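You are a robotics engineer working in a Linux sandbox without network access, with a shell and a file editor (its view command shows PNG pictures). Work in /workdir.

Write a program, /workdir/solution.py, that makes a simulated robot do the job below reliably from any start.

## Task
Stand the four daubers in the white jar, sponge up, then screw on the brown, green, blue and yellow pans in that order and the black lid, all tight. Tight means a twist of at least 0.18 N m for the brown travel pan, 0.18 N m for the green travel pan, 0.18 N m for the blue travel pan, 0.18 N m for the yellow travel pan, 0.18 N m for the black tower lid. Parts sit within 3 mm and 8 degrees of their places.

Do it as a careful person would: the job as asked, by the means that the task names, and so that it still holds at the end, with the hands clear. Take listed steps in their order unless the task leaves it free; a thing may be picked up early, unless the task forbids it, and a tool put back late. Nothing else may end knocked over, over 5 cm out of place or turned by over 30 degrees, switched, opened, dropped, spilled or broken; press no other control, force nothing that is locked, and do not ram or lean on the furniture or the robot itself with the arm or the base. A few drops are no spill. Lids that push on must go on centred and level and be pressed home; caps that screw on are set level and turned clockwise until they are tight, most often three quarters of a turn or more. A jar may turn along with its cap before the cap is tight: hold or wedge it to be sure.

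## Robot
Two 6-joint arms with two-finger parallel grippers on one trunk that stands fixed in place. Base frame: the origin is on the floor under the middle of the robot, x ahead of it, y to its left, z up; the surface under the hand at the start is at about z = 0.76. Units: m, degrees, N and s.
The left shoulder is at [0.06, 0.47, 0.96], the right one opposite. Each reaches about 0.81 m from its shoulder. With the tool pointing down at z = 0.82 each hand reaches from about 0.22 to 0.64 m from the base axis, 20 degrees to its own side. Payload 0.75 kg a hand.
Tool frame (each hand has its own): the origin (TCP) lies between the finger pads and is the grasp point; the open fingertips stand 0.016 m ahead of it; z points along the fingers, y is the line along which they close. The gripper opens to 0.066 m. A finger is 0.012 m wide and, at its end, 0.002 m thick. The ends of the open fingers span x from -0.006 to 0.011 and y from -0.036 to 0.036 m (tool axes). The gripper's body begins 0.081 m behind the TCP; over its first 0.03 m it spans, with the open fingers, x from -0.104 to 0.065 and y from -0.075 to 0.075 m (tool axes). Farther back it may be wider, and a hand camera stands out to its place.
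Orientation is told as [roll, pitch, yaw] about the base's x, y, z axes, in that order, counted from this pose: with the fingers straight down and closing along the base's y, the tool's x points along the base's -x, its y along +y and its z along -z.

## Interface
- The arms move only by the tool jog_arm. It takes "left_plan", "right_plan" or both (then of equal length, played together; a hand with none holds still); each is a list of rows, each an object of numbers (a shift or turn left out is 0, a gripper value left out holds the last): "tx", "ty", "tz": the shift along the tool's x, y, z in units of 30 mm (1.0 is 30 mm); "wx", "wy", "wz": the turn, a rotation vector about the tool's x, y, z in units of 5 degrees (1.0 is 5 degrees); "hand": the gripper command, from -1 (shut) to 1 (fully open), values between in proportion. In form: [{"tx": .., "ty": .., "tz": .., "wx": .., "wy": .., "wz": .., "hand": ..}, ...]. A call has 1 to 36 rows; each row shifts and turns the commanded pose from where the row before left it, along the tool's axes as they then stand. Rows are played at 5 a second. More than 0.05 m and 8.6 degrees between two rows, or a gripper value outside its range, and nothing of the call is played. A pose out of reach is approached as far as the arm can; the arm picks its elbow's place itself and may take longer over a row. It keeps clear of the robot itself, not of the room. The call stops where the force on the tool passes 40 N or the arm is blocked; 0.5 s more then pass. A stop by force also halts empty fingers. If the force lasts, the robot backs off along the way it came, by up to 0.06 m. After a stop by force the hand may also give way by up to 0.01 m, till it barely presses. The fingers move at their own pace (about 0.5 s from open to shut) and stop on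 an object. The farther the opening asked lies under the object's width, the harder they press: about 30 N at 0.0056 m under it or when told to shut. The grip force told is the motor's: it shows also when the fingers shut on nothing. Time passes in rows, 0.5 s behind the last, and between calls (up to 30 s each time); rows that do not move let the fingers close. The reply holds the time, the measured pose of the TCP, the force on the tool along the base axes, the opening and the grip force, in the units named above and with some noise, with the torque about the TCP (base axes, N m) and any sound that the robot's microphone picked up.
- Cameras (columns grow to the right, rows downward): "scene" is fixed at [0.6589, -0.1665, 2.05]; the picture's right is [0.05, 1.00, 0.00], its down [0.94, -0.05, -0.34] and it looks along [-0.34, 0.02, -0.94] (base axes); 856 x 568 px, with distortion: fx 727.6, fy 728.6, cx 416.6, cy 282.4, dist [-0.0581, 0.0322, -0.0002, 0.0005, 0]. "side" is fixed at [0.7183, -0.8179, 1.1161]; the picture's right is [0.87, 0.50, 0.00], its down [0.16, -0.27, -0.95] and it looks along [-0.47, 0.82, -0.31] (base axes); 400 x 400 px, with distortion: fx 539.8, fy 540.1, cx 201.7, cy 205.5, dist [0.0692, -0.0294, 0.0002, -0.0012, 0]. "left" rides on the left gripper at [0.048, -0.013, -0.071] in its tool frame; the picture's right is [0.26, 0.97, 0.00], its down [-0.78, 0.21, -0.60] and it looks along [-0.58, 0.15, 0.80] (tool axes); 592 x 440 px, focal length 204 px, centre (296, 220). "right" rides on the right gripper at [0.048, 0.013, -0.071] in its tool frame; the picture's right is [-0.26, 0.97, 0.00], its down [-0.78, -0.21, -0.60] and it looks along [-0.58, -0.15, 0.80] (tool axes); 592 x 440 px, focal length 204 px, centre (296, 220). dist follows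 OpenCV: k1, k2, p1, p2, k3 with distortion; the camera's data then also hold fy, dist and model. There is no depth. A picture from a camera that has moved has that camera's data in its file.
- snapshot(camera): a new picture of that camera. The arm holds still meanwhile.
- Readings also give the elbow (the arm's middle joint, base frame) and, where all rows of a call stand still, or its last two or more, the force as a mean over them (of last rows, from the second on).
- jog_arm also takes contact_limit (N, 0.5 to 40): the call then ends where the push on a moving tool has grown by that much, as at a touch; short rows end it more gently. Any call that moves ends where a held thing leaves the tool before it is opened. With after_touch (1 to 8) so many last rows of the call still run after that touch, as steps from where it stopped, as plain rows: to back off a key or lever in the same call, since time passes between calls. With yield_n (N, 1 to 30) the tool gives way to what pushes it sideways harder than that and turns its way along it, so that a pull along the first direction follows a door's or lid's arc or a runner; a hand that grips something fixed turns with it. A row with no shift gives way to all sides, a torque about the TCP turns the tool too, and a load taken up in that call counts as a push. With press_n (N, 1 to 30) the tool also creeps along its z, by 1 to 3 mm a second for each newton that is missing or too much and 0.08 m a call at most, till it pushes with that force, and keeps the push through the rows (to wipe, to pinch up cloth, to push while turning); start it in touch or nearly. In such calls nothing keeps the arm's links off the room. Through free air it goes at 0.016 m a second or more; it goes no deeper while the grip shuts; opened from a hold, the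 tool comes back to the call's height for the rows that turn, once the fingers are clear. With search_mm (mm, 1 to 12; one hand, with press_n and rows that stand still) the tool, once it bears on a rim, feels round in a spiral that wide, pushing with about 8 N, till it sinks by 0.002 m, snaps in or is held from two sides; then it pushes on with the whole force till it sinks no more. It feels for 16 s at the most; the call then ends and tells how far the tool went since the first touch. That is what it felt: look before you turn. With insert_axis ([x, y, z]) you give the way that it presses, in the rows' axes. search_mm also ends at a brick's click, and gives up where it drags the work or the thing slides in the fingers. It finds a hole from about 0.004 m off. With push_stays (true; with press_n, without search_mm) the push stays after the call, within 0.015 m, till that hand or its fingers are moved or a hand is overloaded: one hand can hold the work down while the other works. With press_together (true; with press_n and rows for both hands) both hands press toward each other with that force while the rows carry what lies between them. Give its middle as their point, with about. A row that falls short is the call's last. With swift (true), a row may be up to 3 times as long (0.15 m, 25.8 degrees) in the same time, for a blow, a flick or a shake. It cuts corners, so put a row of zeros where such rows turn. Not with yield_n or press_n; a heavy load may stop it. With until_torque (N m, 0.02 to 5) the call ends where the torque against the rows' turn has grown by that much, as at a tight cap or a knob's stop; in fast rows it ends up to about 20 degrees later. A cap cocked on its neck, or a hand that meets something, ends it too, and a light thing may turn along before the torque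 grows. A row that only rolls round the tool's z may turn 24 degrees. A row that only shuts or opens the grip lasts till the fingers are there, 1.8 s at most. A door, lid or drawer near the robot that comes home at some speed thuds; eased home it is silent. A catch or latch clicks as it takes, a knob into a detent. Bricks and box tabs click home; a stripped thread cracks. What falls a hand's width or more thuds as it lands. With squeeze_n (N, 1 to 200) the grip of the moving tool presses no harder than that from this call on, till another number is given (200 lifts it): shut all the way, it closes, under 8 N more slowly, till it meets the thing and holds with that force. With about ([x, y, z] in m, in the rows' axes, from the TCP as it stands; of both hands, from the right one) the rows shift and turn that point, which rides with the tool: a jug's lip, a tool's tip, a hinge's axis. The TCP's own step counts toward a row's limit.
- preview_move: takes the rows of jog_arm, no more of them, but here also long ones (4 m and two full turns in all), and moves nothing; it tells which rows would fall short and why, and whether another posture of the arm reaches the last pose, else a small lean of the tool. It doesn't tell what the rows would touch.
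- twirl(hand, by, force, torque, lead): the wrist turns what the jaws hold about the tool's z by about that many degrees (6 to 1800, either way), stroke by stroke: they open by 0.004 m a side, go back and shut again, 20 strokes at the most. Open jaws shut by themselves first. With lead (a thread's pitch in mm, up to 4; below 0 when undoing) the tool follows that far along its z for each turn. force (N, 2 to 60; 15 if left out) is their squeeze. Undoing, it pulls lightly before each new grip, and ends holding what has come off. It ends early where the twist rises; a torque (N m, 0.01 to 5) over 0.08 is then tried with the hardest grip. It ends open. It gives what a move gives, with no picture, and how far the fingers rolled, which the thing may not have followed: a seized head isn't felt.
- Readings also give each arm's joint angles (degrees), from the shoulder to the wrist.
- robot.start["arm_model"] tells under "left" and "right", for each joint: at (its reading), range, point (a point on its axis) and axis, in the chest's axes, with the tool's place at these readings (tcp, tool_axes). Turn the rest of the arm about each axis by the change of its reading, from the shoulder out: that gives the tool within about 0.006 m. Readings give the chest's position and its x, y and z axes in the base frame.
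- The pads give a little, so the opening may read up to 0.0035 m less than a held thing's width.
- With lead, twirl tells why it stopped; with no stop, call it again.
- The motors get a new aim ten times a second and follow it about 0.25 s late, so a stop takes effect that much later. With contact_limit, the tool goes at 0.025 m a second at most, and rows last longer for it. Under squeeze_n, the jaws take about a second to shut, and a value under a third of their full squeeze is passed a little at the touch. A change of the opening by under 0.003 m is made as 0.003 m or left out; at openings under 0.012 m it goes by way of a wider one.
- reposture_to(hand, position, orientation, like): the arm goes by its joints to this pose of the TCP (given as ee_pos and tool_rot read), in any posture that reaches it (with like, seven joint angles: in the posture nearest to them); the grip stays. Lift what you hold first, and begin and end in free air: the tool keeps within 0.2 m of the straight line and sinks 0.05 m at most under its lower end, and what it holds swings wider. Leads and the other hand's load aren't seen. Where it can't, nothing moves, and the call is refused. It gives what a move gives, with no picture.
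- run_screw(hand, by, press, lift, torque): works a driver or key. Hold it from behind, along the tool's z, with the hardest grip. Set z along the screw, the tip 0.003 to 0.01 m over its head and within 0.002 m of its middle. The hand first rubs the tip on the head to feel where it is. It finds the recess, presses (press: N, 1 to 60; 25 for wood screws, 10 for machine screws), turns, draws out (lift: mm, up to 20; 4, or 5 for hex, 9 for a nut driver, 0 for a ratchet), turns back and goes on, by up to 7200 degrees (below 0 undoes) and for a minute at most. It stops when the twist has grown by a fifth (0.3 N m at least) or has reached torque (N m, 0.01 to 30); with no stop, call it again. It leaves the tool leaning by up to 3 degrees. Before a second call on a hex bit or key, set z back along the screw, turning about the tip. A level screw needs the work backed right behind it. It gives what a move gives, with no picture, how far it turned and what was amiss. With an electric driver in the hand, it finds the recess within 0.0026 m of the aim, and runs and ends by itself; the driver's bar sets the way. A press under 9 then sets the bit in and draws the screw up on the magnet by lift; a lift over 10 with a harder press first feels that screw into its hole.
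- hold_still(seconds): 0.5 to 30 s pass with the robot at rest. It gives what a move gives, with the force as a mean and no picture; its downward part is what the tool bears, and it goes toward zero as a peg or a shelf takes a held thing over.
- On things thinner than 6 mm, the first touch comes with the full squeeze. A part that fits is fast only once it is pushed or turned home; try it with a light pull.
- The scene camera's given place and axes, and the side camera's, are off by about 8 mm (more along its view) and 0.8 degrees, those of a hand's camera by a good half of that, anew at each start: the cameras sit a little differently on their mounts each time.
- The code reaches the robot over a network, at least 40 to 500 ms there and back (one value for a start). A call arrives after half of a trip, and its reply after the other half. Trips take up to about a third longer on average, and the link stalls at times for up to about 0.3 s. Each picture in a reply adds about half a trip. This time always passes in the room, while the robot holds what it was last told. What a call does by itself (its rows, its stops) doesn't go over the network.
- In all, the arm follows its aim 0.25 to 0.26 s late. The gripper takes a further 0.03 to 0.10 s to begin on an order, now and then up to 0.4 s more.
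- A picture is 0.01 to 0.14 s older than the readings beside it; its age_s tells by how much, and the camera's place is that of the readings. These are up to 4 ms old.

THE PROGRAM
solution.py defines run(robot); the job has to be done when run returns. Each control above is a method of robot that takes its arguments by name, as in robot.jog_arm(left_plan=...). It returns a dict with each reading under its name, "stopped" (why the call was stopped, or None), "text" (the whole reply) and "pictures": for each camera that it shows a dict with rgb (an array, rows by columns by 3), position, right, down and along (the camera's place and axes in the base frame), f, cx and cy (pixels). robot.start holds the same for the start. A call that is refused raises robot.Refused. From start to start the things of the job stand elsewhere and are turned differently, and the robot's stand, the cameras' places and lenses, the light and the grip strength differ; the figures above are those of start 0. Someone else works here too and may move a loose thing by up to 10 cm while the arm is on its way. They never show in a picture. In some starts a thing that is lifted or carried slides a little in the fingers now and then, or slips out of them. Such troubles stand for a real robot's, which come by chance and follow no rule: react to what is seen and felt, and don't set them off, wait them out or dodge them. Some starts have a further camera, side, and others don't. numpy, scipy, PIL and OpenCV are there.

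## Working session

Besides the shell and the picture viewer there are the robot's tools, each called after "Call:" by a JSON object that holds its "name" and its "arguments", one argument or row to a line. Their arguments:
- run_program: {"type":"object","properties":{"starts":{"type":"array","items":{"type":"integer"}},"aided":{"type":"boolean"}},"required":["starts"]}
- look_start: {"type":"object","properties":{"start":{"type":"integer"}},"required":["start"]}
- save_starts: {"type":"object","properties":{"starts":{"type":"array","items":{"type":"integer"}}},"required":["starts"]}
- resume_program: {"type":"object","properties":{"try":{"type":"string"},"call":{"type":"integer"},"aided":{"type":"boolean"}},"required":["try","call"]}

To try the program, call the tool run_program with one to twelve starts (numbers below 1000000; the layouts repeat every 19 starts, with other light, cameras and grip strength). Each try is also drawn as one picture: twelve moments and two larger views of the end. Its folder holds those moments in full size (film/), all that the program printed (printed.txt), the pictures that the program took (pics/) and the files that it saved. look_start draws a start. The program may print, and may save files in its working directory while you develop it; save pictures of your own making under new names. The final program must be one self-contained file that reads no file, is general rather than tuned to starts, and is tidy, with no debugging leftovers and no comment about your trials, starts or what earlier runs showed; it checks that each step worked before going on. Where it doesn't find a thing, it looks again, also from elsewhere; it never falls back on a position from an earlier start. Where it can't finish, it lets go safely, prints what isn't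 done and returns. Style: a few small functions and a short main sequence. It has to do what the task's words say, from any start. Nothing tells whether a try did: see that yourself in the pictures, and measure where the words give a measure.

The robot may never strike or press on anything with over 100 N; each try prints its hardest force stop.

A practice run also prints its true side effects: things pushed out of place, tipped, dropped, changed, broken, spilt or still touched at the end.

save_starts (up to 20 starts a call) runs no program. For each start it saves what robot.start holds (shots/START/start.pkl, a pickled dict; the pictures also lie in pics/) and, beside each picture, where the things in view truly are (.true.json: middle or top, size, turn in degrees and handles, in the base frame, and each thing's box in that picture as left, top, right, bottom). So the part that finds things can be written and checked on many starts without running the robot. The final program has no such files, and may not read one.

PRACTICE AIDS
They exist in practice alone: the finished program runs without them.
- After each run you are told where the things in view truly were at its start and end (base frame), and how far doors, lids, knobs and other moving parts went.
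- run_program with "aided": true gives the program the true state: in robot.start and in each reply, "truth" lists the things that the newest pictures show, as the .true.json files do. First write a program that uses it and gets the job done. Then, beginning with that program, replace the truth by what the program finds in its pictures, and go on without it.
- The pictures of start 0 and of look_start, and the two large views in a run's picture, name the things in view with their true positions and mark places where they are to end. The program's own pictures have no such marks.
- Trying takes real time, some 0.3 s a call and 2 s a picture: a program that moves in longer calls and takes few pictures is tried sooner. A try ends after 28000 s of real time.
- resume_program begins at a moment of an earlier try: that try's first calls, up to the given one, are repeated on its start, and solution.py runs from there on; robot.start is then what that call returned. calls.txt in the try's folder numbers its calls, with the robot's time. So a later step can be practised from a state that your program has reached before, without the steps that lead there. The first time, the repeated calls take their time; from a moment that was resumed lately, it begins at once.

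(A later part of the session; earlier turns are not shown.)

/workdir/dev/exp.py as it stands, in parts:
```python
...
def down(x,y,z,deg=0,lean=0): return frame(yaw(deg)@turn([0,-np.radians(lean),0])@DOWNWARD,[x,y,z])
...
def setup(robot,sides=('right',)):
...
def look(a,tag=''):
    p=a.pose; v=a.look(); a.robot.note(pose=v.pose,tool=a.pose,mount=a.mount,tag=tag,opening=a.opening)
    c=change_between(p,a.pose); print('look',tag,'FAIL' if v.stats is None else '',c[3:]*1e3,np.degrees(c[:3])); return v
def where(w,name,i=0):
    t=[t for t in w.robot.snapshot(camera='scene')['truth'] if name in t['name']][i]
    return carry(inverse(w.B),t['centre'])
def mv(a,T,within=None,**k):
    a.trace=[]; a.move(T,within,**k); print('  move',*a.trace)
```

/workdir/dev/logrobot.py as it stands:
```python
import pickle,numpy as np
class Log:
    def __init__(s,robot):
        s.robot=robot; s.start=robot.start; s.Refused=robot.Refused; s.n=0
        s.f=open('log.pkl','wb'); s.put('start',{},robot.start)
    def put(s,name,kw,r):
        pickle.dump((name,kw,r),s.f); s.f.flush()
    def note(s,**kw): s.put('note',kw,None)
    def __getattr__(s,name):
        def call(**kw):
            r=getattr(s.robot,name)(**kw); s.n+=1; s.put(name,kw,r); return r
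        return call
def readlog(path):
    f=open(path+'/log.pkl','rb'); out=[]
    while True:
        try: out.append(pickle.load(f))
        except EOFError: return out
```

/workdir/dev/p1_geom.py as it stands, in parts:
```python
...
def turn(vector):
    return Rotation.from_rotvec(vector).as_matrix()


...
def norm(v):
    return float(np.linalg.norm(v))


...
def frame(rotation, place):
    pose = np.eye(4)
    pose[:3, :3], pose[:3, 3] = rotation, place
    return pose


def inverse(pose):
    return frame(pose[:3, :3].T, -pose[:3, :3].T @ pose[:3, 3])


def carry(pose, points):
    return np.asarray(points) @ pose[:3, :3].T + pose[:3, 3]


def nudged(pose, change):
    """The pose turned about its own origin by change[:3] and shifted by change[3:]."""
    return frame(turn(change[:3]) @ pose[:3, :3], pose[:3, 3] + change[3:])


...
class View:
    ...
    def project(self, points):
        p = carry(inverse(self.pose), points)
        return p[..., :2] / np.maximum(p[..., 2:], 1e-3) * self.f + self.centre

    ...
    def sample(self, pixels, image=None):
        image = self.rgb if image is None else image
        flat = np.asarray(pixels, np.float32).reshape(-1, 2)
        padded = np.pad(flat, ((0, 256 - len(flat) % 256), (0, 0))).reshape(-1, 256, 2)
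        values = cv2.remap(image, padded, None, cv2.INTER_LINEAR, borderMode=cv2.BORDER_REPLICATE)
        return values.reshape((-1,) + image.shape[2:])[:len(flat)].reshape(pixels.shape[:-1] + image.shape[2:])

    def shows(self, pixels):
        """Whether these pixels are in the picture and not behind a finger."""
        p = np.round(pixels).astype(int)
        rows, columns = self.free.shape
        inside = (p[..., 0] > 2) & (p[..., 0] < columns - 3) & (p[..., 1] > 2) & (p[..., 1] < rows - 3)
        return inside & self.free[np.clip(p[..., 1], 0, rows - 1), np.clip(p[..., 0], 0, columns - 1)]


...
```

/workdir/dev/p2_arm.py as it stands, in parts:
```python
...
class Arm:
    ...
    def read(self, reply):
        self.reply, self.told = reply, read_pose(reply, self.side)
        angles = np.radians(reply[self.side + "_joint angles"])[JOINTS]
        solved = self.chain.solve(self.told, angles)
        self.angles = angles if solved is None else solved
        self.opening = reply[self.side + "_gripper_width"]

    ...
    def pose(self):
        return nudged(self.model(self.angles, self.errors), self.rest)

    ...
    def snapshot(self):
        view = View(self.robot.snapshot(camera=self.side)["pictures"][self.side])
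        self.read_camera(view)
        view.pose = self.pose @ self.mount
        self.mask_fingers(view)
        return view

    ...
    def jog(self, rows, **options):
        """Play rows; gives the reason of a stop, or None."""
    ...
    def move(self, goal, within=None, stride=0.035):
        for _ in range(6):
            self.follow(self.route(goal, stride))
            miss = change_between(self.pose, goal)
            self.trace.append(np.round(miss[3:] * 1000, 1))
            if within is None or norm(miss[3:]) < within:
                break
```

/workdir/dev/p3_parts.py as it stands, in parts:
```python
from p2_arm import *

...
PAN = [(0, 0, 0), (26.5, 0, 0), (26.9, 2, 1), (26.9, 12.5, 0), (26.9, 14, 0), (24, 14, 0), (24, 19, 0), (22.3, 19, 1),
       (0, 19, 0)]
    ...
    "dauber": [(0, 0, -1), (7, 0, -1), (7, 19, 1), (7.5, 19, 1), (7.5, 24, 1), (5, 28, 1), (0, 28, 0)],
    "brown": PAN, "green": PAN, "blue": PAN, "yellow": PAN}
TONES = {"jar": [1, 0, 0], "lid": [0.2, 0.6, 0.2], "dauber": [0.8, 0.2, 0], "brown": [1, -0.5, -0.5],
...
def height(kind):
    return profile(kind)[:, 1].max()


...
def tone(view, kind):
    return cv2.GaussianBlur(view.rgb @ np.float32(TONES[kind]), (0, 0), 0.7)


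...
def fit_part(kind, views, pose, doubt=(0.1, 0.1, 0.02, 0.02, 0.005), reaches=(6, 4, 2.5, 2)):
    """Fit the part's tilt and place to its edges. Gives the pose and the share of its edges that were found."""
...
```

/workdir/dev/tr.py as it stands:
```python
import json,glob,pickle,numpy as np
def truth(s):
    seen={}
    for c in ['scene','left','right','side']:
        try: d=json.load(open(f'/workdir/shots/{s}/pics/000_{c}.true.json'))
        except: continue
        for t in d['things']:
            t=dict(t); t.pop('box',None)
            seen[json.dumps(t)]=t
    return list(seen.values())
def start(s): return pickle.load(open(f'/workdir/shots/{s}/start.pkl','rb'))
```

View /tmp/a.png

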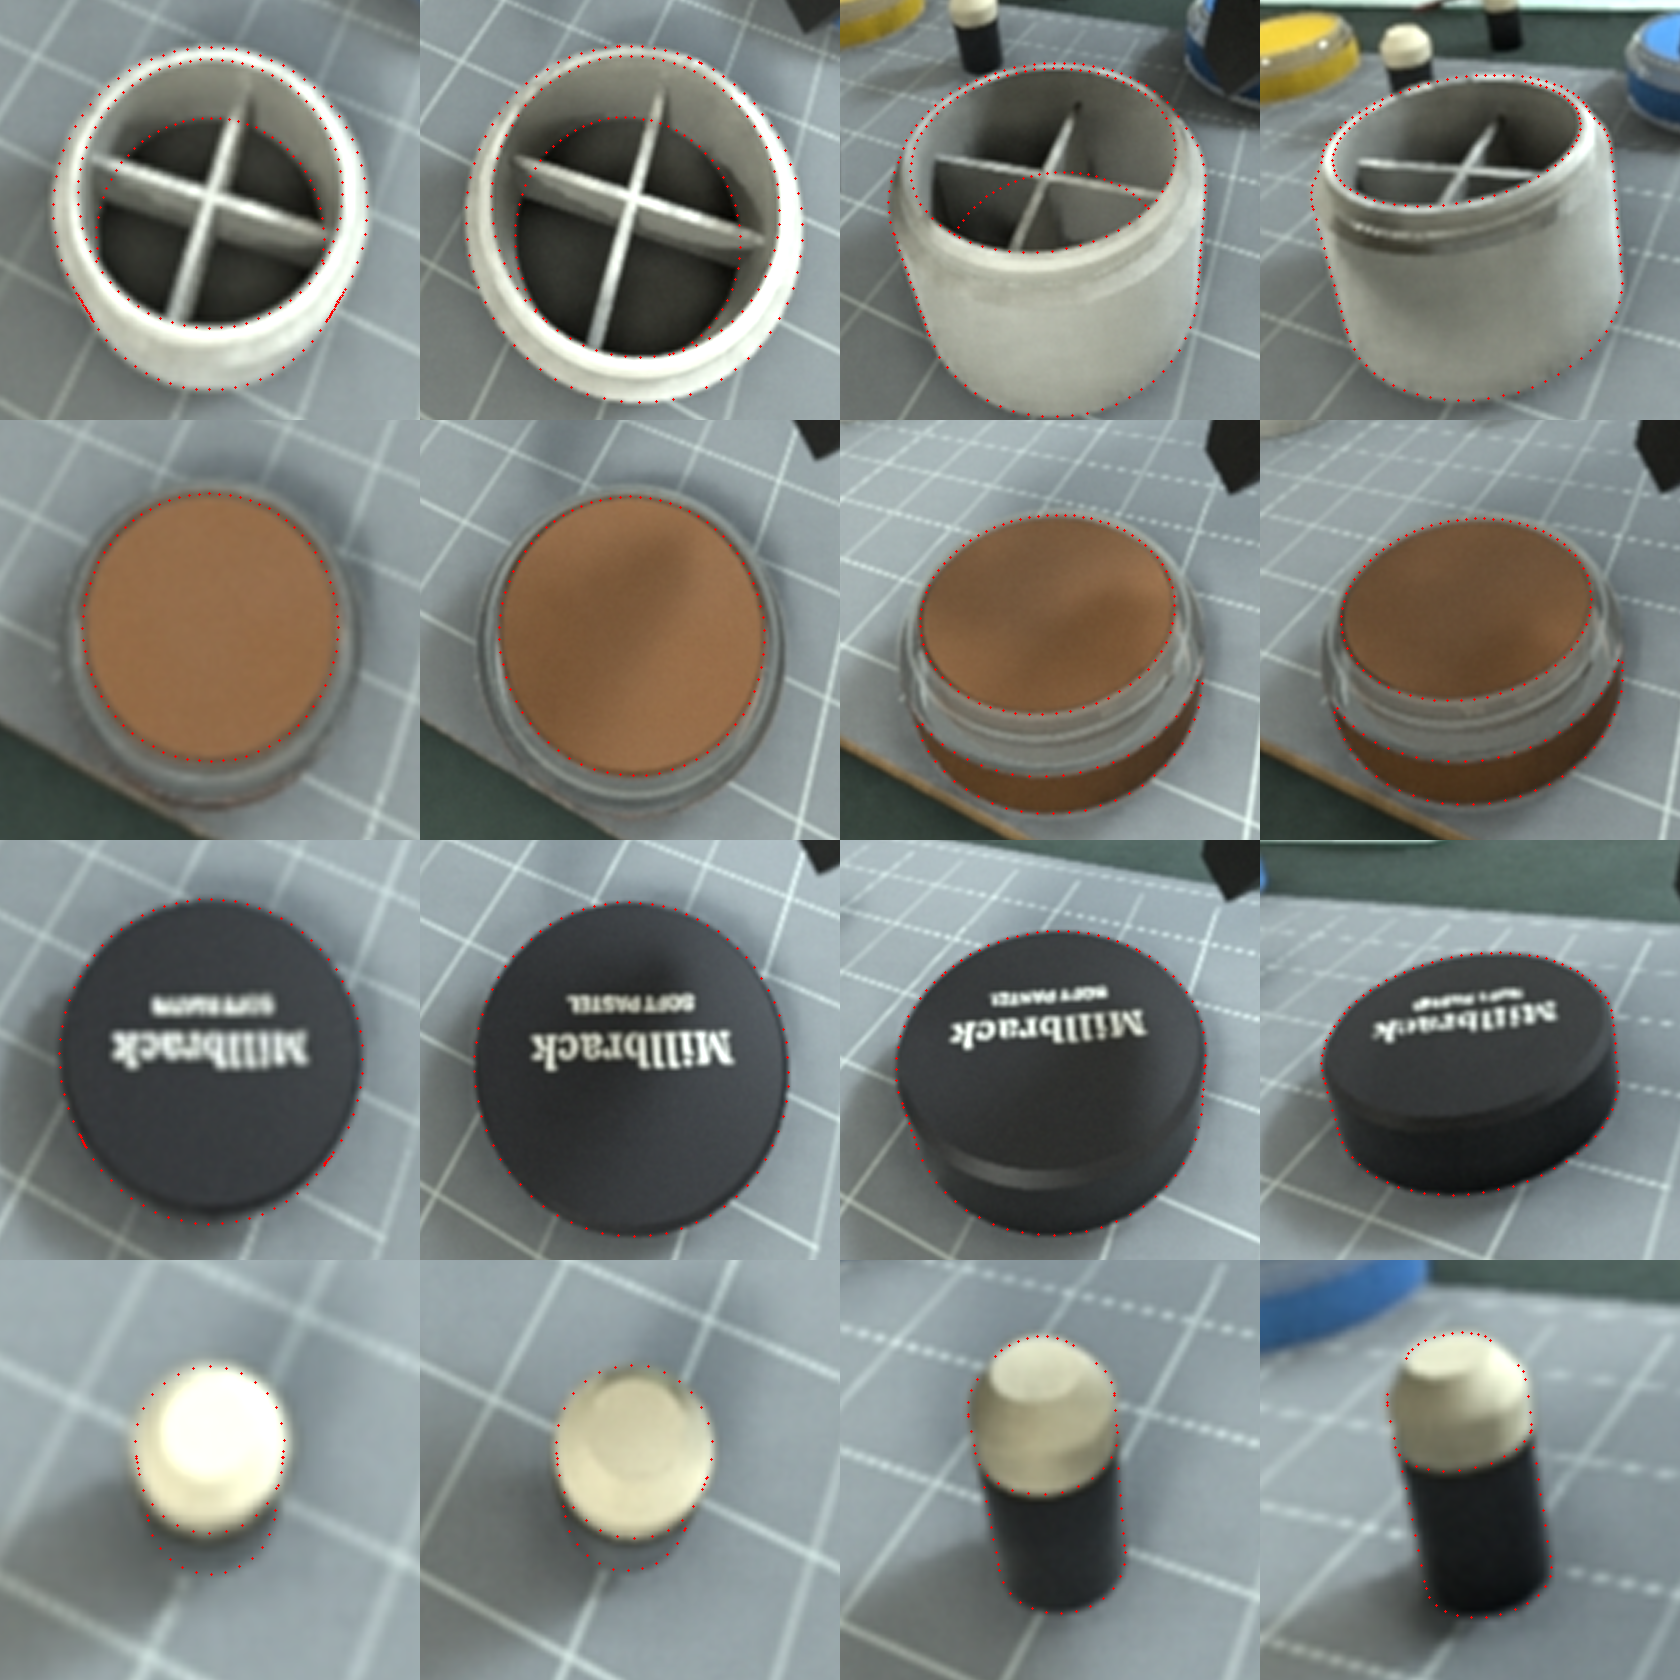

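```bash
cd /workdir/dev; python3 - <<'E'
import re
s=open('p3_parts.py').read()
a=s.index('PAN = ['); b=s.index('    "brown": PAN')
s=s[:a]+'''PAN = [(0, 0, 0), (26.5, 0, 0), (27.1, 2.3, 1), (27.1, 12.4, 0), (27, 13.5, 0), (24.2, 13.5, 0), (24.2, 18.55, 0),
       (22.05, 18.55, 1), (0, 18.55, 0)]
PROFILES = {
    "jar": [(0, 0, 1), (27.05, 1.2, 1), (27.05, 28.7, 1), (24.2, 28.7, 1), (24.2, 34, 1), (22.2, 34, 0.6),
            (22.2, 4.8, -1), (0, 4.8, 0)],
    "lid": [(0, 0, -1), (26.9, 0.1, -1), (26.9, 12.3, -1), (25.6, 13.7, -1), (0, 13.7, 0)],
    "dauber": [(0, 0, -1), (7, 0.5, -1), (7, 18.9, 1), (7.25, 18.9, 1), (7.25, 24.2, 1), (4.6, 28, 1), (0, 28, 0)],
'''+s[b:]
s+='''

def divider_angle(view, jar, level=0.027):
    """The turn, in degrees about the jar's axis, of the bright cross that divides it, and how clearly it shows."""
    angles = np.radians(np.arange(0, 360, 1.0))
    spokes = np.stack([np.cos(angles), np.sin(angles), 0 * angles], 1)[:, None]
    points = spokes * np.linspace(0.005, 0.019, 12)[:, None] + level * UP
    beside = np.cross(UP, spokes) * 0.0022
    on, one, other = view.sample(view.project(carry(jar, [points, points + beside, points - beside])), tone(view, "jar"))
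    ridge = np.clip(np.log((on + 10) / (np.maximum(one, other) + 10)), -0.2, 0.5).reshape(4, 90, -1).mean((0, 2))
    return float(ridge.argmax()), float(ridge.max())
'''
open('p3_parts.py','w').write(s)
E
python3 - <<'E'
from t14 import V
from p3_parts import *
jar=frame(np.eye(3),[.00717,-.02221,0])
for z in np.arange(.020,.032,.001): print(round(z,3),[np.round(divider_angle(v,jar,z),2).tolist() for v in V[:4]])
from tr import *
print([t for t in truth(1) if 'jar' in t['name'] or 'board' in t['name']])
E
```

```text
0.02 [[9.0, 0.18], [10.0, 0.25], [16.0, 0.02], [24.0, 0.0]]
0.021 [[9.0, 0.24], [7.0, 0.3], [15.0, 0.01], [20.0, -0.02]]
0.022 [[7.0, 0.33], [8.0, 0.42], [85.0, 0.02], [18.0, 0.03]]
0.023 [[8.0, 0.42], [8.0, 0.46], [88.0, 0.05], [16.0, 0.05]]
0.024 [[8.0, 0.44], [8.0, 0.47], [12.0, 0.09], [14.0, 0.04]]
0.025 [[8.0, 0.44], [8.0, 0.47], [7.0, 0.34], [12.0, 0.12]]
0.026 [[8.0, 0.42], [8.0, 0.46], [7.0, 0.39], [9.0, 0.28]]
0.027 [[8.0, 0.38], [8.0, 0.44], [9.0, 0.16], [0.0, 0.03]]
0.028 [[8.0, 0.3], [8.0, 0.38], [15.0, 0.07], [82.0, 0.01]]
0.029 [[9.0, 0.21], [11.0, 0.27], [16.0, 0.03], [23.0, 0.0]]
0.03 [[11.0, 0.15], [11.0, 0.24], [84.0, 0.02], [72.0, -0.02]]
0.031 [[12.0, 0.11], [11.0, 0.2], [17.0, 0.01], [69.0, -0.03]]
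[{'name': 'white dauber jar', 'centre': [0.393, -0.112, 0.783], 'size': [0.055, 0.055, 0.034], 'yaw': 97.0, 'tilt': 0, 'foot_top_z': [0.766, 0.8]}, {'name': 'grey project board', 'centre': [0.386, -0.09, 0.763], 'size': [0.52, 0.22, 0.006], 'yaw': -91.0, 'tilt': 0, 'foot_top_z': [0.76, 0.766]}]
```

```bash
cd /workdir/dev; sed -i 's/level=0.027/level=0.0256/' p3_parts.py; sed -i 's/^from p2_arm import \*/from p3_parts import */' exp.py; cat >> exp.py <<'E'
def truths(w,names=('jar','pan','lid')):
    T=w.robot.snapshot(camera='scene')['truth']
    return {t['name']:t for t in T if any(n in t['name'] for n in names)}
def tell(w,*names):
    for t in w.robot.snapshot(camera='scene')['truth']:
        if any(n in t['name'] for n in names): print('   TRUE',t['name'],carry(inverse(w.B),t['centre'])*1e3,'yaw',t['yaw'],'tilt',t['tilt'],{k:v for k,v in t.items() if k not in('name','centre','yaw','tilt','size','box')})
def heading(a,p):
    s=carry(a.base,[.06,a.sign*.47,.96]); return np.degrees(np.arctan2(p[1]-s[1],p[0]-s[0]))
def hand(a,width,**k):
    a.jog([{'hand':float(np.clip(width/.033-1,-1,1))},{},{}],**k); print('  hand',a.opening,a.reply[a.side+'_gripper_force'])
def sh(p): return '%s tilt %s'%(p[:3,3]*1e3,np.degrees(p[:2,2]))
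def find(w,a,kind,name=None,i=0,z=0,hz=.075):
    for k in range(3):
        c=where(w,name or kind,i); d=heading(a,c)
        a.move(down(c[0]+.012*np.cos(np.radians(d)),c[1]+.012*np.sin(np.radians(d)),z+hz,d)); v=look(a,kind)
        c2=where(w,name or kind,i)
        if norm(c2-c)<.005: break
    p,q=fit_part(kind,[v],frame(np.eye(3),[c2[0],c2[1],c2[2]-height(kind)/2]),(.05,.05,.02,.02,.001)); print('found',kind,sh(p),round(q,2)); return p,v
def over(p,z,deg,x=.002):
    T=down(p[0],p[1],z,deg); return T@frame(np.eye(3),[-x,0,0])
def rd(a,tag=''):
    r=a.reply; s=a.side; print('  ',tag,'z %.1f'%(a.pose[2,3]*1e3),'xy',a.pose[:2,3]*1e3,'rot',r[s+'_tool_rot'],'F',r[s+'_contact_force'],'M',r[s+'_moment'],'w',r[s+'_gripper_width'],r[s+'_gripper_force'],r['stopped'] or '')
E
cat > ../solution.py <<'E'
import sys; sys.path.insert(0,'/workdir/dev')
from exp import *
def run(robot):
    w=setup(robot); a=w.arms['right']
    jar,v=find(w,a,'jar',hz=.09)
    p,v=find(w,a,'brown'); d=heading(a,p[:3,3])
    mv(a,over(p[:3,3],.045,d),.0015); mv(a,over(p[:3,3],.026,d)); mv(a,over(p[:3,3],.0185,d)); rd(a)
    hand(a,0); rd(a)
    mv(a,over(p[:3,3],.07,d)); v=look(a,'held'); hp,q=fit_part('brown',[v],nudged(p,np.r_[0,0,0,0,0,a.pose[2,3]-.0185])); held=inverse(a.pose)@hp; print('held',sh(held),q); tell(w,'brown')
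    d=heading(a,jar[:3,3])+60
    c=where(w,'jar')
    u=np.array([np.cos(np.radians(d)),np.sin(np.radians(d)),0])
    mv(a,over(c+u*.045,.11,d)); v=look(a,'jar held'); c=where(w,'jar')
    jar,q=fit_part('jar',[v],frame(np.eye(3),[c[0],c[1],0]),(.01,.01,.02,.02,.0003)); print('jar',sh(jar),q)
    def tool(z):
        R=down(0,0,0,d)[:3,:3]; ax=R@held[:3,2]; R=turn(np.cross(ax,UP))@R
        return frame(R,np.r_[jar[:2,3],z]-R@held[:3,3])
    mv(a,tool(.06),.001); look(a,'above'); mv(a,tool(.045)); mv(a,tool(.037)); print(sh(a.pose@held)); rd(a)
    for i in range(8):
        a.jog([{'tz':.002/.03},{},{}]); rd(a,'down'); print('      ',sh(a.pose@held),a.reply['right_mean force'])
    tell(w,'brown','jar'); look(a,'set')
    print('calls',w.robot.n)
    for i in range(12):
        a.jog([{'wz':1.5}]*2,about=[float(held[0,3]),0,0]); rd(a,'turn'); tell(w,'brown','jar')
    print(a.reply['text'])
    hand(a,.066); mv(a,nudged(a.pose,np.r_[0,0,0,0,0,.05])); look(a,'after'); tell(w,'brown','jar')
E
```

```text
(no output)
```

Call:
{"name": "run_program", "arguments": {
  "starts": [1],
  "aided": true
}}

```text
start 1: the program ran to its end; ended at 89 s after 71 calls; force stops 0; side effects: none; picture: runs/010_start1/film.png
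truly, at the start (base frame, m): white dauber jar middle [0.393, -0.112, 0.783], turned 97.0 degrees; dauber middle [0.454, -0.057, 0.78], turned 176.0 degrees; dauber middle [0.425, -0.22, 0.78], turned 116.0 degrees; dauber middle [0.329, 0.005, 0.78], turned -98.0 degrees; dauber middle [0.524, -0.056, 0.774], turned -7.0 degrees; brown travel pan middle [0.302, -0.242, 0.775], turned -2.0 degrees; green travel pan middle [0.355, 0.13, 0.775], turned -60.0 degrees; blue travel pan middle [0.485, -0.145, 0.775], turned 173.0 degrees; yellow travel pan middle [0.469, 0.013, 0.775], turned 14.0 degrees; black tower lid middle [0.421, -0.302, 0.773], turned 116.0 degrees; grey project board middle [0.386, -0.09, 0.763], turned -91.0 degrees
truly, at the end (base frame, m): white dauber jar middle [0.396, -0.109, 0.783], turned 90.0 degrees; dauber middle [0.454, -0.057, 0.78], turned 176.0 degrees; dauber middle [0.425, -0.22, 0.78], turned 116.0 degrees; dauber middle [0.329, 0.005, 0.78], turned -98.0 degrees; dauber middle [0.524, -0.056, 0.774], turned -7.0 degrees; brown travel pan middle [0.396, -0.109, 0.805], turned -118.0 degrees; green travel pan middle [0.355, 0.13, 0.775], turned -60.0 degrees; blue travel pan middle [0.485, -0.145, 0.775], turned 173.0 degrees; yellow travel pan middle [0.469, 0.013, 0.775], turned 14.0 degrees; black tower lid middle [0.422, -0.302, 0.773], turned 116.0 degrees; grey project board middle [0.386, -0.09, 0.763], turned -91.0 degrees; fine red paintbrush middle [0.624, -0.041, 0.768], turned -33.0 degrees; landscape card middle [0.748, -0.088, 0.767], turned -136.0 degrees; glass craft mat middle [0.74, -0.033, 0.762], turned -90.0 degrees; red rubber stamp strip middle [0.727, -0.294, 0.762], turned -99.0 degrees; cloud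 stencil pack middle [0.722, -0.274, 0.764], turned -81.0 degrees
 47.3 xy [ 10.9 -19.8] rot [2.5, 2.5, -14.8] F [0.8, 1.0, 10.7] M [-0.27, -0.05, 0.12] w 0.0534 29.5 
   TRUE white dauber jar [  9.3 -18.8  17. ] yaw 93.0 tilt 0 {'foot_top_z': [0.766, 0.8]}
   TRUE brown travel pan [  9.3 -19.8  40. ] yaw -57.0 tilt 1 {'foot_top_z': [0.796, 0.816]}
   turn z 47.2 xy [ 11. -20.] rot [1.7, 3.0, -30.1] F [1.4, 0.9, 11.3] M [-0.21, 0.04, 0.14] w 0.0534 29.8 
   TRUE white dauber jar [  9.3 -18.8  17. ] yaw 92.0 tilt 0 {'foot_top_z': [0.766, 0.8]}
   TRUE brown travel pan [  9.3 -19.8  40. ] yaw -72.0 tilt 1 {'foot_top_z': [0.796, 0.815]}
   turn z 47.0 xy [ 10.9 -20.3] rot [0.8, 3.3, -45.1] F [2.2, 2.0, 11.3] M [-0.25, 0.09, 0.08] w 0.0534 29.7 
   TRUE white dauber jar [ 10.3 -19.8  17. ] yaw 91.0 tilt 0 {'foot_top_z': [0.766, 0.8]}
   TRUE brown travel pan [  9.3 -19.8  40. ] yaw -87.0 tilt 1 {'foot_top_z': [0.796, 0.815]}
   turn z 46.7 xy [ 11.  -20.5] rot [-0.1, 3.5, -60.3] F [2.6, 2.2, 12.5] M [-0.21, 0.23, 0.1] w 0.0534 29.4 
   TRUE white dauber jar [ 10.3 -19.8  17. ] yaw 91.0 tilt 0 {'foot_top_z': [0.766, 0.8]}
   TRUE brown travel pan [ 10.3 -19.8  39. ] yaw -103.0 tilt 0 {'foot_top_z': [0.796, 0.815]}
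   turn z 46.6 xy [ 10.8 -20.5] rot [-1.0, 3.4, -75.1] F [1.8, 1.9, 12.0] M [-0.16, 0.13, 0.15] w 0.0534 29.7 
   TRUE white dauber jar [ 10.3 -18.8  17. ] yaw 90.0 tilt 0 {'foot_top_z': [0.766, 0.8]}
   TRUE brown travel pan [ 10.3 -19.8  39. ] yaw -117.0 tilt 0 {'foot_top_z': [0.795, 0.815]}
t: 84.1
left_ee_pos: [0.2352, 0.4399, 1.0279]
left_tool_rot: [-1.1, 0.1, 0.0]
left_contact_force: [1.1, -0.1, -0.3]
left_moment: [0.01, -0.05, 0.01]
left_gripper_width: 0.066
left_gripper_force: 0.1
left_joint angles: [8.5, -34.7, 0.0, 127.2, 1.1, 87.5, 8.4]
left_elbow: [-0.061, 0.4881, 1.24]
right_ee_pos: [0.3958, -0.1119, 0.8143]
right_tool_rot: [-1.0, 3.4, -75.1]
right_contact_force: [1.8, 1.9, 12.0]
right_moment: [-0.16, 0.13, 0.15]
right_gripper_width: 0.0534
right_gripper_force: 29.7
right_joint angles: [45.5, 37.0, 0.0, 83.1, 4.0, 59.1, 118.5]
right_elbow: [0.2199, -0.3081, 1.1638]
right joints allow a turn about the tool's z of: [50.0, -290.0]
chest position: [-0.0001, -0.0, 0.9601]
chest axes: [[1.0, 0.0, 0.0002], [0.0, 1.0, 0.0], [-0.0002, 0.0, 1.0]]
  hand 0.066 0.1
  move [-0.2  1.1  0.5]
look after  [-0.1  0.3  0.1] [-0.  -0.2 -0. ]
   TRUE white dauber jar [ 10.3 -18.8  17. ] yaw 90.0 tilt 0 {'foot_top_z': [0.766, 0.8]}
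   TRUE brown travel pan [ 10.3 -18.8  39. ] yaw -118.0 tilt 0 {'foot_top_z': [0.796, 0.815]}
```

```bash
cd /workdir; cut -c1-190 runs/010_start1/printed.txt | sed 's/{.foot_top_z.://; s/white dauber //; s/travel pan//' | head -72; cat runs/010_start1/calls.txt | tail -60 | cut -c1-100 | head -20
```

```text
mount [-4.2 -2.3  7.5]
True (np.float32(0.23023924), np.float32(0.17096266)) [-2.  -2.5 -2. ]
True (np.float32(0.204734), np.float32(0.13261111)) [-0.   0.1 -0. ]
True (np.float32(0.12137231), np.float32(0.07354936)) [ 0.2 -0.2  0.3]
look jar  [ 0.  -0.5 -0.6] [0.1 0.1 0. ]
found jar [  7.1 -22.1  -0.2] tilt [ 0.1 -0.2] 0.92
look brown  [ 0.  -0.6  0.1] [-0.   0.1 -0.1]
found brown [ -81.8 -153.2    0.3] tilt [-0.7 -0.2] 1.0
  move [-0.7 -0.4 -0.6]
  move [-0.1 -0.3 -0.4]
  move [0.1 0.8 0.8]
    z 17.7 xy [ -80.4 -152.6] rot [2.8, -0.2, 38.9] F [0.3, 1.5, 1.1] M [-0.04, 0.03, -0.01] w 0.066 0.0 
  hand 0.0536 29.7
    z 17.5 xy [ -80.2 -153. ] rot [2.9, -0.1, 38.7] F [-0.2, 0.4, 2.9] M [0.1, 0.07, 0.05] w 0.0536 29.7 
  move [ 0.5 -0.2 -1.3]
look held  [ 0.4 -0.2  0.1] [-0.   0.2 -0.1]
held [ 0.7 -0.  18.2] tilt [0.3 0.5] 0.9200000166893005
   TRUE brown  [ -80.3 -153.4   63. ] yaw -1.0 tilt 1  [0.819, 0.839]}
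  move [1.1 0.2 3.1]
look jar held  [ 0.  -0.7 -0.3] [ 0.1 -0.1  0.1]
jar [  7.1 -22.2   0.1] tilt [ 0.2 -0.2] 0.9684091210365295
  move [-0.5 -0.7  2.3] [0.5 0.5 0.4]
look above  [-0.5 -0.   0.2] [-0.1 -0.   0. ]
  move [-1.3 -1.2 -3.2]
  move [-0.3 -0.7 -0.8]
[  7.5 -21.4  37.8] tilt [-0.1 -0.1]
    z 55.9 xy [  7.3 -20.6] rot [1.9, -2.7, 104.2] F [0.4, 0.7, 0.8] M [-0.08, 0.02, 0.02] w 0.0536 30.0 
   down z 52.7 xy [  7.  -21.9] rot [2.0, -2.7, 104.2] F [-2.0, -0.1, 0.0] M [-0.01, -0.03, -0.03] w 0.0536 29.7 
       [  7.1 -22.7  34.6] tilt [-0.  -0.1] [0.13, 0.06, 1.31]
   down z 51.2 xy [  7.4 -21.6] rot [2.0, -2.8, 104.1] F [0.6, 0.3, 4.4] M [-0.06, 0.15, 0.01] w 0.0536 30.2 
       [  7.5 -22.4  33. ] tilt [-0.  -0.2] [-0.54, 0.05, 3.8]
   down z 51.1 xy [  7.5 -21.4] rot [1.9, -2.8, 104.1] F [-0.3, -0.8, 6.4] M [-0.03, 0.19, 0.0] w 0.0536 30.1 
       [  7.6 -22.1  32.9] tilt [-0.1 -0.2] [-0.47, -0.23, 6.12]
   down z 51.2 xy [  7.8 -20.7] rot [1.8, -3.0, 104.1] F [-1.2, -0.1, 7.1] M [-0.05, 0.19, 0.01] w 0.0536 30.0 
       [  8.  -21.4  33. ] tilt [-0.1 -0.4] [-0.7, -1.34, 6.86]
   down z 48.7 xy [  8.2 -19.8] rot [1.7, -3.1, 104.0] F [0.1, 1.1, 5.1] M [-0.16, 0.03, 0.0] w 0.0536 29.6 
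       [  8.3 -20.4  30.5] tilt [-0.2 -0.6] [-0.82, -0.27, 5.94]
   down z 48.4 xy [  8.1 -19.6] rot [1.6, -3.1, 104.0] F [0.7, 0.5, 8.1] M [-0.15, 0.19, -0.02] w 0.0536 29.9 
       [  8.4 -20.3  30.2] tilt [-0.3 -0.6] [0.12, 0.69, 7.43]
   down z 48.3 xy [  8.3 -19.4] rot [1.6, -3.2, 104.0] F [-1.2, -0.7, 12.2] M [-0.24, 0.32, 0.0] w 0.0536 29.8 
       [  8.5 -20.   30.1] tilt [-0.3 -0.7] [-1.47, -0.99, 11.81]
   down z 48.5 xy [  8.6 -19. ] rot [1.4, -3.2, 104.0] F [-1.4, -0.3, 13.2] M [-0.25, 0.37, 0.05] w 0.0536 30.0 
       [  8.9 -19.6  30.3] tilt [-0.5 -0.7] [-1.78, -1.96, 13.25]
   TRUE jar [  8.4 -20.9  17. ] yaw 97.0 tilt 0  [0.766, 0.8]}
   TRUE brown  [  8.4 -20.9  41. ] yaw 62.0 tilt 0  [0.797, 0.817]}
look set  [ 0.1 -0.5 -0.1] [0.1 0.1 0. ]
calls 43
   turn z 48.0 xy [  9.1 -19.2] rot [2.0, -2.9, 89.8] F [-0.3, -0.5, 11.2] M [-0.14, 0.21, 0.09] w 0.0534 30.1 
   TRUE jar [  9.3 -19.8  17. ] yaw 96.0 tilt 0  [0.766, 0.8]}
   TRUE brown  [  9.3 -19.8  41. ] yaw 48.0 tilt 0  [0.797, 0.816]}
   turn z 47.9 xy [  9.4 -19. ] rot [2.6, -2.4, 74.9] F [-0.3, -1.5, 10.9] M [-0.11, 0.16, 0.11] w 0.0534 29.3 
   TRUE jar [  9.3 -19.8  17. ] yaw 96.0 tilt 0  [0.766, 0.8]}
   TRUE brown  [  9.3 -19.8  40. ] yaw 33.0 tilt 0  [0.797, 0.816]}
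   turn z 47.8 xy [ 10.  -18.8] rot [3.1, -1.7, 59.8] F [0.4, -0.1, 11.6] M [-0.07, 0.11, 0.13] w 0.0534 29.1 
   TRUE jar [  9.3 -19.8  17. ] yaw 95.0 tilt 0  [0.766, 0.8]}
   TRUE brown  [  9.3 -19.8  40. ] yaw 18.0 tilt 0  [0.797, 0.816]}
   turn z 47.7 xy [ 10.3 -18.8] rot [3.4, -0.9, 44.8] F [0.1, 0.6, 12.3] M [-0.12, 0.11, 0.11] w 0.0534 30.0 
   TRUE jar [  9.3 -19.8  17. ] yaw 95.0 tilt 0  [0.766, 0.8]}
   TRUE brown  [  9.3 -19.8  40. ] yaw 3.0 tilt 0  [0.797, 0.816]}
   turn z 47.5 xy [ 10.6 -19.1] rot [3.5, 0.0, 29.9] F [-0.7, -0.5, 11.1] M [-0.15, 0.03, 0.09] w 0.0534 29.4 
   TRUE jar [  9.3 -19.8  17. ] yaw 94.0 tilt 0  [0.766, 0.8]}
   TRUE brown  [  9.3 -19.8  40. ] yaw -12.0 tilt 0  [0.796, 0.816]}
   turn z 47.3 xy [ 10.8 -19.3] rot [3.4, 0.9, 14.9] F [0.1, -0.2, 11.2] M [-0.15, 0.03, 0.09] w 0.0534 29.4 
   TRUE jar [  9.3 -19.8  17. ] yaw 94.0 tilt 0  [0.766, 0.8]}
   TRUE brown  [  9.3 -19.8  40. ] yaw -27.0 tilt 0  [0.796, 0.816]}
   turn z 47.3 xy [ 10.9 -19.5] rot [3.0, 1.7, -0.1] F [1.3, -0.5, 9.6] M [-0.22, -0.05, 0.07] w 0.0534 28.9 
   TRUE jar [  9.3 -18.8  17. ] yaw 94.0 tilt 0  [0.766, 0.8]}
   TRUE brown  [  9.3 -19.8  40. ] yaw -43.0 tilt 0  [0.796, 0.816]}
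   turn z 47.3 xy [ 10.9 -19.8] rot [2.5, 2.5, -14.8] F [0.8, 1.0, 10.7] M [-0.27, -0.05, 0.12] w 0.0534 29.5 
   TRUE jar [  9.3 -18.8  17. ] yaw 93.0 tilt 0  [0.766, 0.8]}
   TRUE brown  [  9.3 -19.8  40. ] yaw -57.0 tilt 1  [0.796, 0.816]}
   turn z 47.2 xy [ 11. -20.] rot [1.7, 3.0, -30.1] F [1.4, 0.9, 11.3] M [-0.21, 0.04, 0.14] w 0.0534 29.8 
12 23.8 s snapshot
13 24.4 s snapshot
14 24.9 s snapshot
15 27.5 s jog_arm
16 27.8 s snapshot
17 28.4 s snapshot
18 30.1 s jog_arm
19 31.6 s jog_arm
20 33.1 s jog_arm
21 34.8 s jog_arm
22 36.4 s jog_arm
23 36.8 s snapshot
24 37.4 s snapshot
25 38.0 s snapshot
26 41.5 s jog_arm
27 41.9 s snapshot
28 42.5 s snapshot
29 44.4 s jog_arm
30 45.9 s jog_arm
31 46.3 s snapshot
```

```bash
cd /workdir; tail -9 runs/010_start1/calls.txt; cat > solution.py <<'E'
import sys; sys.path.insert(0,'/workdir/dev')
from exp import *
def st(robot,r,tag):
    T={t['name']:t for t in robot.snapshot(camera='scene')['truth']}; j=T['white dauber jar']; p=T['brown travel pan']
    print(tag,'z',r['right_ee_pos'][2],'yaw',r['right_tool_rot'][2],'Fz',r['right_contact_force'][2],r.get('right_mean force',[0,0,0])[2],'Mz',r['right_moment'][2],'jar',j['yaw'],j['centre'][:2],'pan',p['yaw'],p['foot_top_z'],'rel',(j['yaw']-p['yaw'])%360,r['stopped'] or '')
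def run(robot):
    J=lambda rows,**k: robot.jog_arm(right_plan=rows,**k)
    r=J([{'tz':-.008/.03},{},{}]); st(robot,r,'ease')
    r=J([{'hand':1},{},{}]); st(robot,r,'open')
    r=J([{'wz':-4.5}]*8+[{}]); st(robot,r,'back')
    r=J([{'hand':-1},{},{}]); st(robot,r,'shut')
    for i in range(16):
        r=J([{'wz':1}]*2+[{},{}],press_n=15,push_stays=True); st(robot,r,'turn')
    print(r['text'][-400:])
E
```

```text
63 80.8 s snapshot
64 82.3 s jog_arm
65 82.7 s snapshot
66 84.1 s jog_arm
67 84.5 s snapshot
68 86.4 s jog_arm
69 88.0 s jog_arm
70 88.5 s snapshot
71 89.1 s snapshot
```

Call:
{"name": "resume_program", "arguments": {
  "try": "010_start1",
  "call": 67,
  "aided": true
}}

```text
start 1: the program ran to its end; ended at 130 s after 40 calls; force stops 0; side effects: tower jar is still touched; tower brown is still touched; picture: runs/011_start1/film.png
truly, at the start (base frame, m): white dauber jar middle [0.393, -0.112, 0.783], turned 97.0 degrees; dauber middle [0.454, -0.057, 0.78], turned 176.0 degrees; dauber middle [0.425, -0.22, 0.78], turned 116.0 degrees; dauber middle [0.329, 0.005, 0.78], turned -98.0 degrees; dauber middle [0.524, -0.056, 0.774], turned -7.0 degrees; brown travel pan middle [0.302, -0.242, 0.775], turned -2.0 degrees; green travel pan middle [0.355, 0.13, 0.775], turned -60.0 degrees; blue travel pan middle [0.485, -0.145, 0.775], turned 173.0 degrees; yellow travel pan middle [0.469, 0.013, 0.775], turned 14.0 degrees; black tower lid middle [0.421, -0.302, 0.773], turned 116.0 degrees; grey project board middle [0.386, -0.09, 0.763], turned -91.0 degrees
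truly, at the end (base frame, m): white dauber jar middle [0.399, -0.108, 0.783], turned -67.0 degrees; dauber middle [0.454, -0.057, 0.78], turned 176.0 degrees; dauber middle [0.426, -0.219, 0.78], turned 116.0 degrees; dauber middle [0.329, 0.006, 0.78], turned -98.0 degrees; dauber middle [0.524, -0.056, 0.774], turned -7.0 degrees; brown travel pan middle [0.399, -0.108, 0.805], turned 84.0 degrees; green travel pan middle [0.356, 0.13, 0.775], turned -60.0 degrees; blue travel pan middle [0.485, -0.145, 0.775], turned 173.0 degrees; yellow travel pan middle [0.469, 0.013, 0.775], turned 14.0 degrees; black tower lid middle [0.422, -0.301, 0.773], turned 116.0 degrees; grey project board middle [0.386, -0.09, 0.763], turned -91.0 degrees; fine red paintbrush middle [0.624, -0.041, 0.768], turned -33.0 degrees; glass craft mat middle [0.74, -0.033, 0.762], turned -90.0 degrees; landscape card middle [0.748, -0.088, 0.767], turned -136.0 degrees; red rubber stamp strip middle [0.727, -0.294, 0.762], turned -99.0 degrees; cloud stencil pack middle [0.722, -0.274, 0.764], turned -81.0 degrees
yaw -75.5 Fz 4.2 5.02 Mz 0.02 jar 90.0 [0.394, -0.111] pan -118.0 [0.796, 0.815] rel 208.0 
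open z 0.8136 yaw -75.7 Fz 1.3 1.36 Mz 0.04 jar 90.0 [0.394, -0.111] pan -118.0 [0.796, 0.815] rel 208.0 
back z 0.8129 yaw 103.7 Fz 0.7 0 Mz -0.06 jar 90.0 [0.394, -0.111] pan -118.0 [0.796, 0.815] rel 208.0 
shut z 0.8129 yaw 104.1 Fz 0.9 1.79 Mz 0.03 jar 90.0 [0.391, -0.113] pan -118.0 [0.796, 0.815] rel 208.0 
turn z 0.8127 yaw 94.3 Fz 18.5 16.01 Mz 0.18 jar 81.0 [0.395, -0.109] pan -127.0 [0.796, 0.815] rel 208.0 
turn z 0.8125 yaw 84.5 Fz 17.0 15.79 Mz 0.24 jar 71.0 [0.396, -0.11] pan -137.0 [0.796, 0.815] rel 208.0 
turn z 0.8125 yaw 74.5 Fz 15.1 15.52 Mz 0.21 jar 61.0 [0.396, -0.11] pan -147.0 [0.796, 0.815] rel 208.0 
turn z 0.8126 yaw 64.1 Fz 15.4 15.38 Mz 0.2 jar 50.0 [0.397, -0.109] pan -158.0 [0.796, 0.815] rel 208.0 
turn z 0.8125 yaw 54.5 Fz 16.6 15.35 Mz 0.19 jar 41.0 [0.397, -0.109] pan -167.0 [0.796, 0.815] rel 208.0 
turn z 0.8126 yaw 44.9 Fz 14.7 14.92 Mz 0.2 jar 31.0 [0.399, -0.108] pan -177.0 [0.796, 0.815] rel 208.0 
turn z 0.8125 yaw 34.7 Fz 16.0 15.31 Mz 0.13 jar 21.0 [0.399, -0.108] pan 173.0 [0.796, 0.815] rel 208.0 
turn z 0.8124 yaw 24.9 Fz 14.3 14.49 Mz 0.19 jar 12.0 [0.399, -0.107] pan 163.0 [0.796, 0.815] rel 209.0 
turn z 0.8123 yaw 15.3 Fz 15.5 15.81 Mz 0.2 jar 2.0 [0.4, -0.107] pan 154.0 [0.796, 0.815] rel 208.0 
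turn z 0.8121 yaw 5.1 Fz 14.3 14.95 Mz 0.18 jar -8.0 [0.4, -0.107] pan 144.0 [0.796, 0.815] rel 208.0 
turn z 0.8119 yaw -5.2 Fz 17.3 15.77 Mz 0.18 jar -18.0 [0.401, -0.107] pan 134.0 [0.796, 0.815] rel 208.0 
turn z 0.8118 yaw -14.9 Fz 16.4 16.2 Mz 0.24 jar -27.0 [0.401, -0.108] pan 124.0 [0.796, 0.815] rel 209.0 
turn z 0.812 yaw -25.1 Fz 17.3 16.45 Mz 0.17 jar -37.0 [0.4, -0.108] pan 114.0 [0.796, 0.815] rel 209.0 
turn z 0.812 yaw -35.3 Fz 15.1 14.48 Mz 0.15 jar -47.0 [0.4, -0.108] pan 104.0 [0.796, 0.815] rel 209.0 
turn z 0.8116 yaw -44.9 Fz 17.2 16.77 Mz 0.23 jar -57.0 [0.4, -0.108] pan 94.0 [0.796, 0.815] rel 209.0 
turn z 0.8118 yaw -55.0 Fz 15.7 14.56 Mz 0.18 jar -67.0 [0.399, -0.108] pan 84.0 [0.796, 0.815] rel 209.0 
right_still pressing with: 15
right_moment: [0.18, -0.21, 0.18]
right_gripper_width: 0.0529
right_gripper_force: 29.3
right_joint angles: [45.8, 37.3, 0.0, 83.0, 4.1, 57.8, 98.7]
right_elbow: [0.2199, -0.306, 1.1629]
right joints allow a turn about the tool's z of: [70.0, -270.0]
chest position: [-0.0002, 0.0001, 0.9601]
chest axes: [[1.0, 0.0, 0.0002], [0.0, 1.0, -0.0001], [-0.0002, 0.0001, 1.0]]
```

```bash
cd /workdir; python3 - <<'E'
s=open('solution.py').read()
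a=s.index("    for i in range(16)")
s=s[:a]+'''    for n in (0,5,30):
        for i in range(4):
            r=J([{'wz':1}]*2+[{},{}],**(dict(press_n=n,push_stays=True) if n else {})); st(robot,r,'turn %d'%n)
    for i in range(4):
        r=J([{'wz':-1}]*2+[{},{}],press_n=30,push_stays=True); st(robot,r,'undo')
    for i in range(6):
        r=J([{'wz':1}]*2+[{},{}],press_n=30,push_stays=True); st(robot,r,'redo')
    r=J([{'tz':-.5}]*2+[{},{}]); st(robot,r,'lift')
    for i in range(3):
        r=J([{'wz':1}]*2+[{},{}]); st(robot,r,'air')
'''
open('solution.py','w').write(s)
E
```

```text
(no output)
```

Call:
{"name": "resume_program", "arguments": {
  "try": "010_start1",
  "call": 67,
  "aided": true
}}

```text
start 1: the program ran to its end; ended at 153 s after 60 calls; force stops 0; side effects: tower jar is still touched; picture: runs/012_start1/film.png
truly, at the start (base frame, m): white dauber jar middle [0.393, -0.112, 0.783], turned 97.0 degrees; dauber middle [0.454, -0.057, 0.78], turned 176.0 degrees; dauber middle [0.425, -0.22, 0.78], turned 116.0 degrees; dauber middle [0.329, 0.005, 0.78], turned -98.0 degrees; dauber middle [0.524, -0.056, 0.774], turned -7.0 degrees; brown travel pan middle [0.302, -0.242, 0.775], turned -2.0 degrees; green travel pan middle [0.355, 0.13, 0.775], turned -60.0 degrees; blue travel pan middle [0.485, -0.145, 0.775], turned 173.0 degrees; yellow travel pan middle [0.469, 0.013, 0.775], turned 14.0 degrees; black tower lid middle [0.421, -0.302, 0.773], turned 116.0 degrees; grey project board middle [0.386, -0.09, 0.763], turned -91.0 degrees
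truly, at the end (base frame, m): white dauber jar middle [0.398, -0.111, 0.783], turned -74.0 degrees; dauber middle [0.446, -0.06, 0.78], turned 176.0 degrees; dauber middle [0.416, -0.223, 0.78], turned 115.0 degrees; dauber middle [0.321, 0.003, 0.78], turned -98.0 degrees; dauber middle [0.524, -0.056, 0.774], turned -7.0 degrees; brown travel pan middle [0.398, -0.111, 0.806], turned 76.0 degrees; green travel pan middle [0.348, 0.128, 0.775], turned -61.0 degrees; blue travel pan middle [0.476, -0.148, 0.775], turned 173.0 degrees; yellow travel pan middle [0.461, 0.01, 0.775], turned 13.0 degrees; black tower lid middle [0.412, -0.305, 0.773], turned 116.0 degrees; grey project board middle [0.377, -0.093, 0.763], turned -91.0 degrees; fine red paintbrush middle [0.624, -0.041, 0.768], turned -33.0 degrees; glass craft mat middle [0.74, -0.033, 0.762], turned -90.0 degrees; landscape card middle [0.748, -0.088, 0.767], turned -136.0 degrees; cloud stencil pack middle [0.722, -0.274, 0.764], turned -81.0 degrees; navy card middle [0.64, -0.47, 0.76], turned -4.0 degrees
61.0 [0.393, -0.113] pan -147.0 [0.796, 0.815] rel 208.0 
turn 0 z 0.8129 yaw 64.7 Fz 2.7 4.22 Mz 0.07 jar 51.0 [0.393, -0.113] pan -157.0 [0.796, 0.815] rel 208.0 
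turn 5 z 0.813 yaw 54.7 Fz 8.6 8.87 Mz 0.14 jar 41.0 [0.394, -0.112] pan -167.0 [0.796, 0.815] rel 208.0 
turn 5 z 0.8127 yaw 44.6 Fz 6.5 5.38 Mz 0.07 jar 31.0 [0.394, -0.111] pan -177.0 [0.796, 0.815] rel 208.0 
turn 5 z 0.8129 yaw 34.6 Fz 7.7 7.86 Mz 0.09 jar 21.0 [0.394, -0.111] pan 173.0 [0.796, 0.815] rel 208.0 
turn 5 z 0.813 yaw 24.7 Fz 6.8 7.44 Mz 0.05 jar 11.0 [0.393, -0.111] pan 163.0 [0.796, 0.815] rel 208.0 
turn 30 z 0.8123 yaw 14.4 Fz 25.9 22.51 Mz 0.06 jar 2.0 [0.399, -0.106] pan 153.0 [0.796, 0.815] rel 209.0 
turn 30 z 0.8112 yaw 5.1 Fz 31.1 29.47 Mz 0.22 jar -7.0 [0.403, -0.101] pan 144.0 [0.796, 0.815] rel 209.0 
turn 30 z 0.8038 yaw -4.8 Fz 23.7 24.64 Mz 0.14 jar -15.0 [0.406, -0.099] pan 135.0 [0.796, 0.815] rel 210.0 
turn 30 z 0.7889 yaw -14.9 Fz 31.0 28.41 Mz 0.15 jar -22.0 [0.408, -0.1] pan 128.0 [0.796, 0.815] rel 210.0 
undo z 0.7886 yaw -6.1 Fz 34.6 32.31 Mz -0.16 jar -13.0 [0.407, -0.098] pan 137.0 [0.796, 0.815] rel 210.0 
undo z 0.7886 yaw 4.1 Fz 32.5 31.48 Mz -0.2 jar -3.0 [0.406, -0.095] pan 147.0 [0.796, 0.815] rel 210.0 
undo z 0.7869 yaw 14.3 Fz 31.3 30.2 Mz -0.1 jar 6.0 [0.405, -0.094] pan 157.0 [0.796, 0.815] rel 209.0 
undo z 0.785 yaw 23.7 Fz 34.5 36.32 Mz -0.24 jar 16.0 [0.403, -0.092] pan 166.0 [0.796, 0.815] rel 210.0 
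redo z 0.7851 yaw 15.6 Fz 31.3 28.51 Mz 0.23 jar 7.0 [0.407, -0.093] pan 158.0 [0.796, 0.815] rel 209.0 
redo z 0.7855 yaw 5.4 Fz 31.3 33.13 Mz 0.29 jar -3.0 [0.412, -0.094] pan 148.0 [0.796, 0.816] rel 209.0 
redo z 0.786 yaw -4.9 Fz 33.9 34.85 Mz 0.32 jar -13.0 [0.417, -0.097] pan 137.0 [0.796, 0.817] rel 210.0 
redo z 0.7861 yaw -15.0 Fz 31.6 29.05 Mz 0.34 jar -23.0 [0.421, -0.101] pan 127.0 [0.795, 0.818] rel 210.0 
redo z 0.7862 yaw -25.3 Fz 32.8 32.2 Mz 0.37 jar -33.0 [0.424, -0.105] pan 117.0 [0.795, 0.819] rel 210.0 
redo z 0.7863 yaw -35.8 Fz 37.0 34.91 Mz 0.38 jar -44.0 [0.427, -0.109] pan 106.0 [0.795, 0.819] rel 210.0 
lift z 0.785 yaw -36.0 Fz 8.2 9.04 Mz 0.08 jar -45.0 [0.408, -0.114] pan 106.0 [0.796, 0.815] rel 209.0 
air z 0.7848 yaw -45.5 Fz 7.5 8.03 Mz 0.09 jar -54.0 [0.404, -0.112] pan 96.0 [0.796, 0.815] rel 210.0 
air z 0.7848 yaw -55.1 Fz 7.8 8.4 Mz 0.13 jar -64.0 [0.4, -0.111] pan 87.0 [0.796, 0.815] rel 209.0 
air z 0.7852 yaw -65.3 Fz 7.8 8.35 Mz 0.12 jar -74.0 [0.398, -0.111] pan 76.0 [0.796, 0.815] rel 210.0
```

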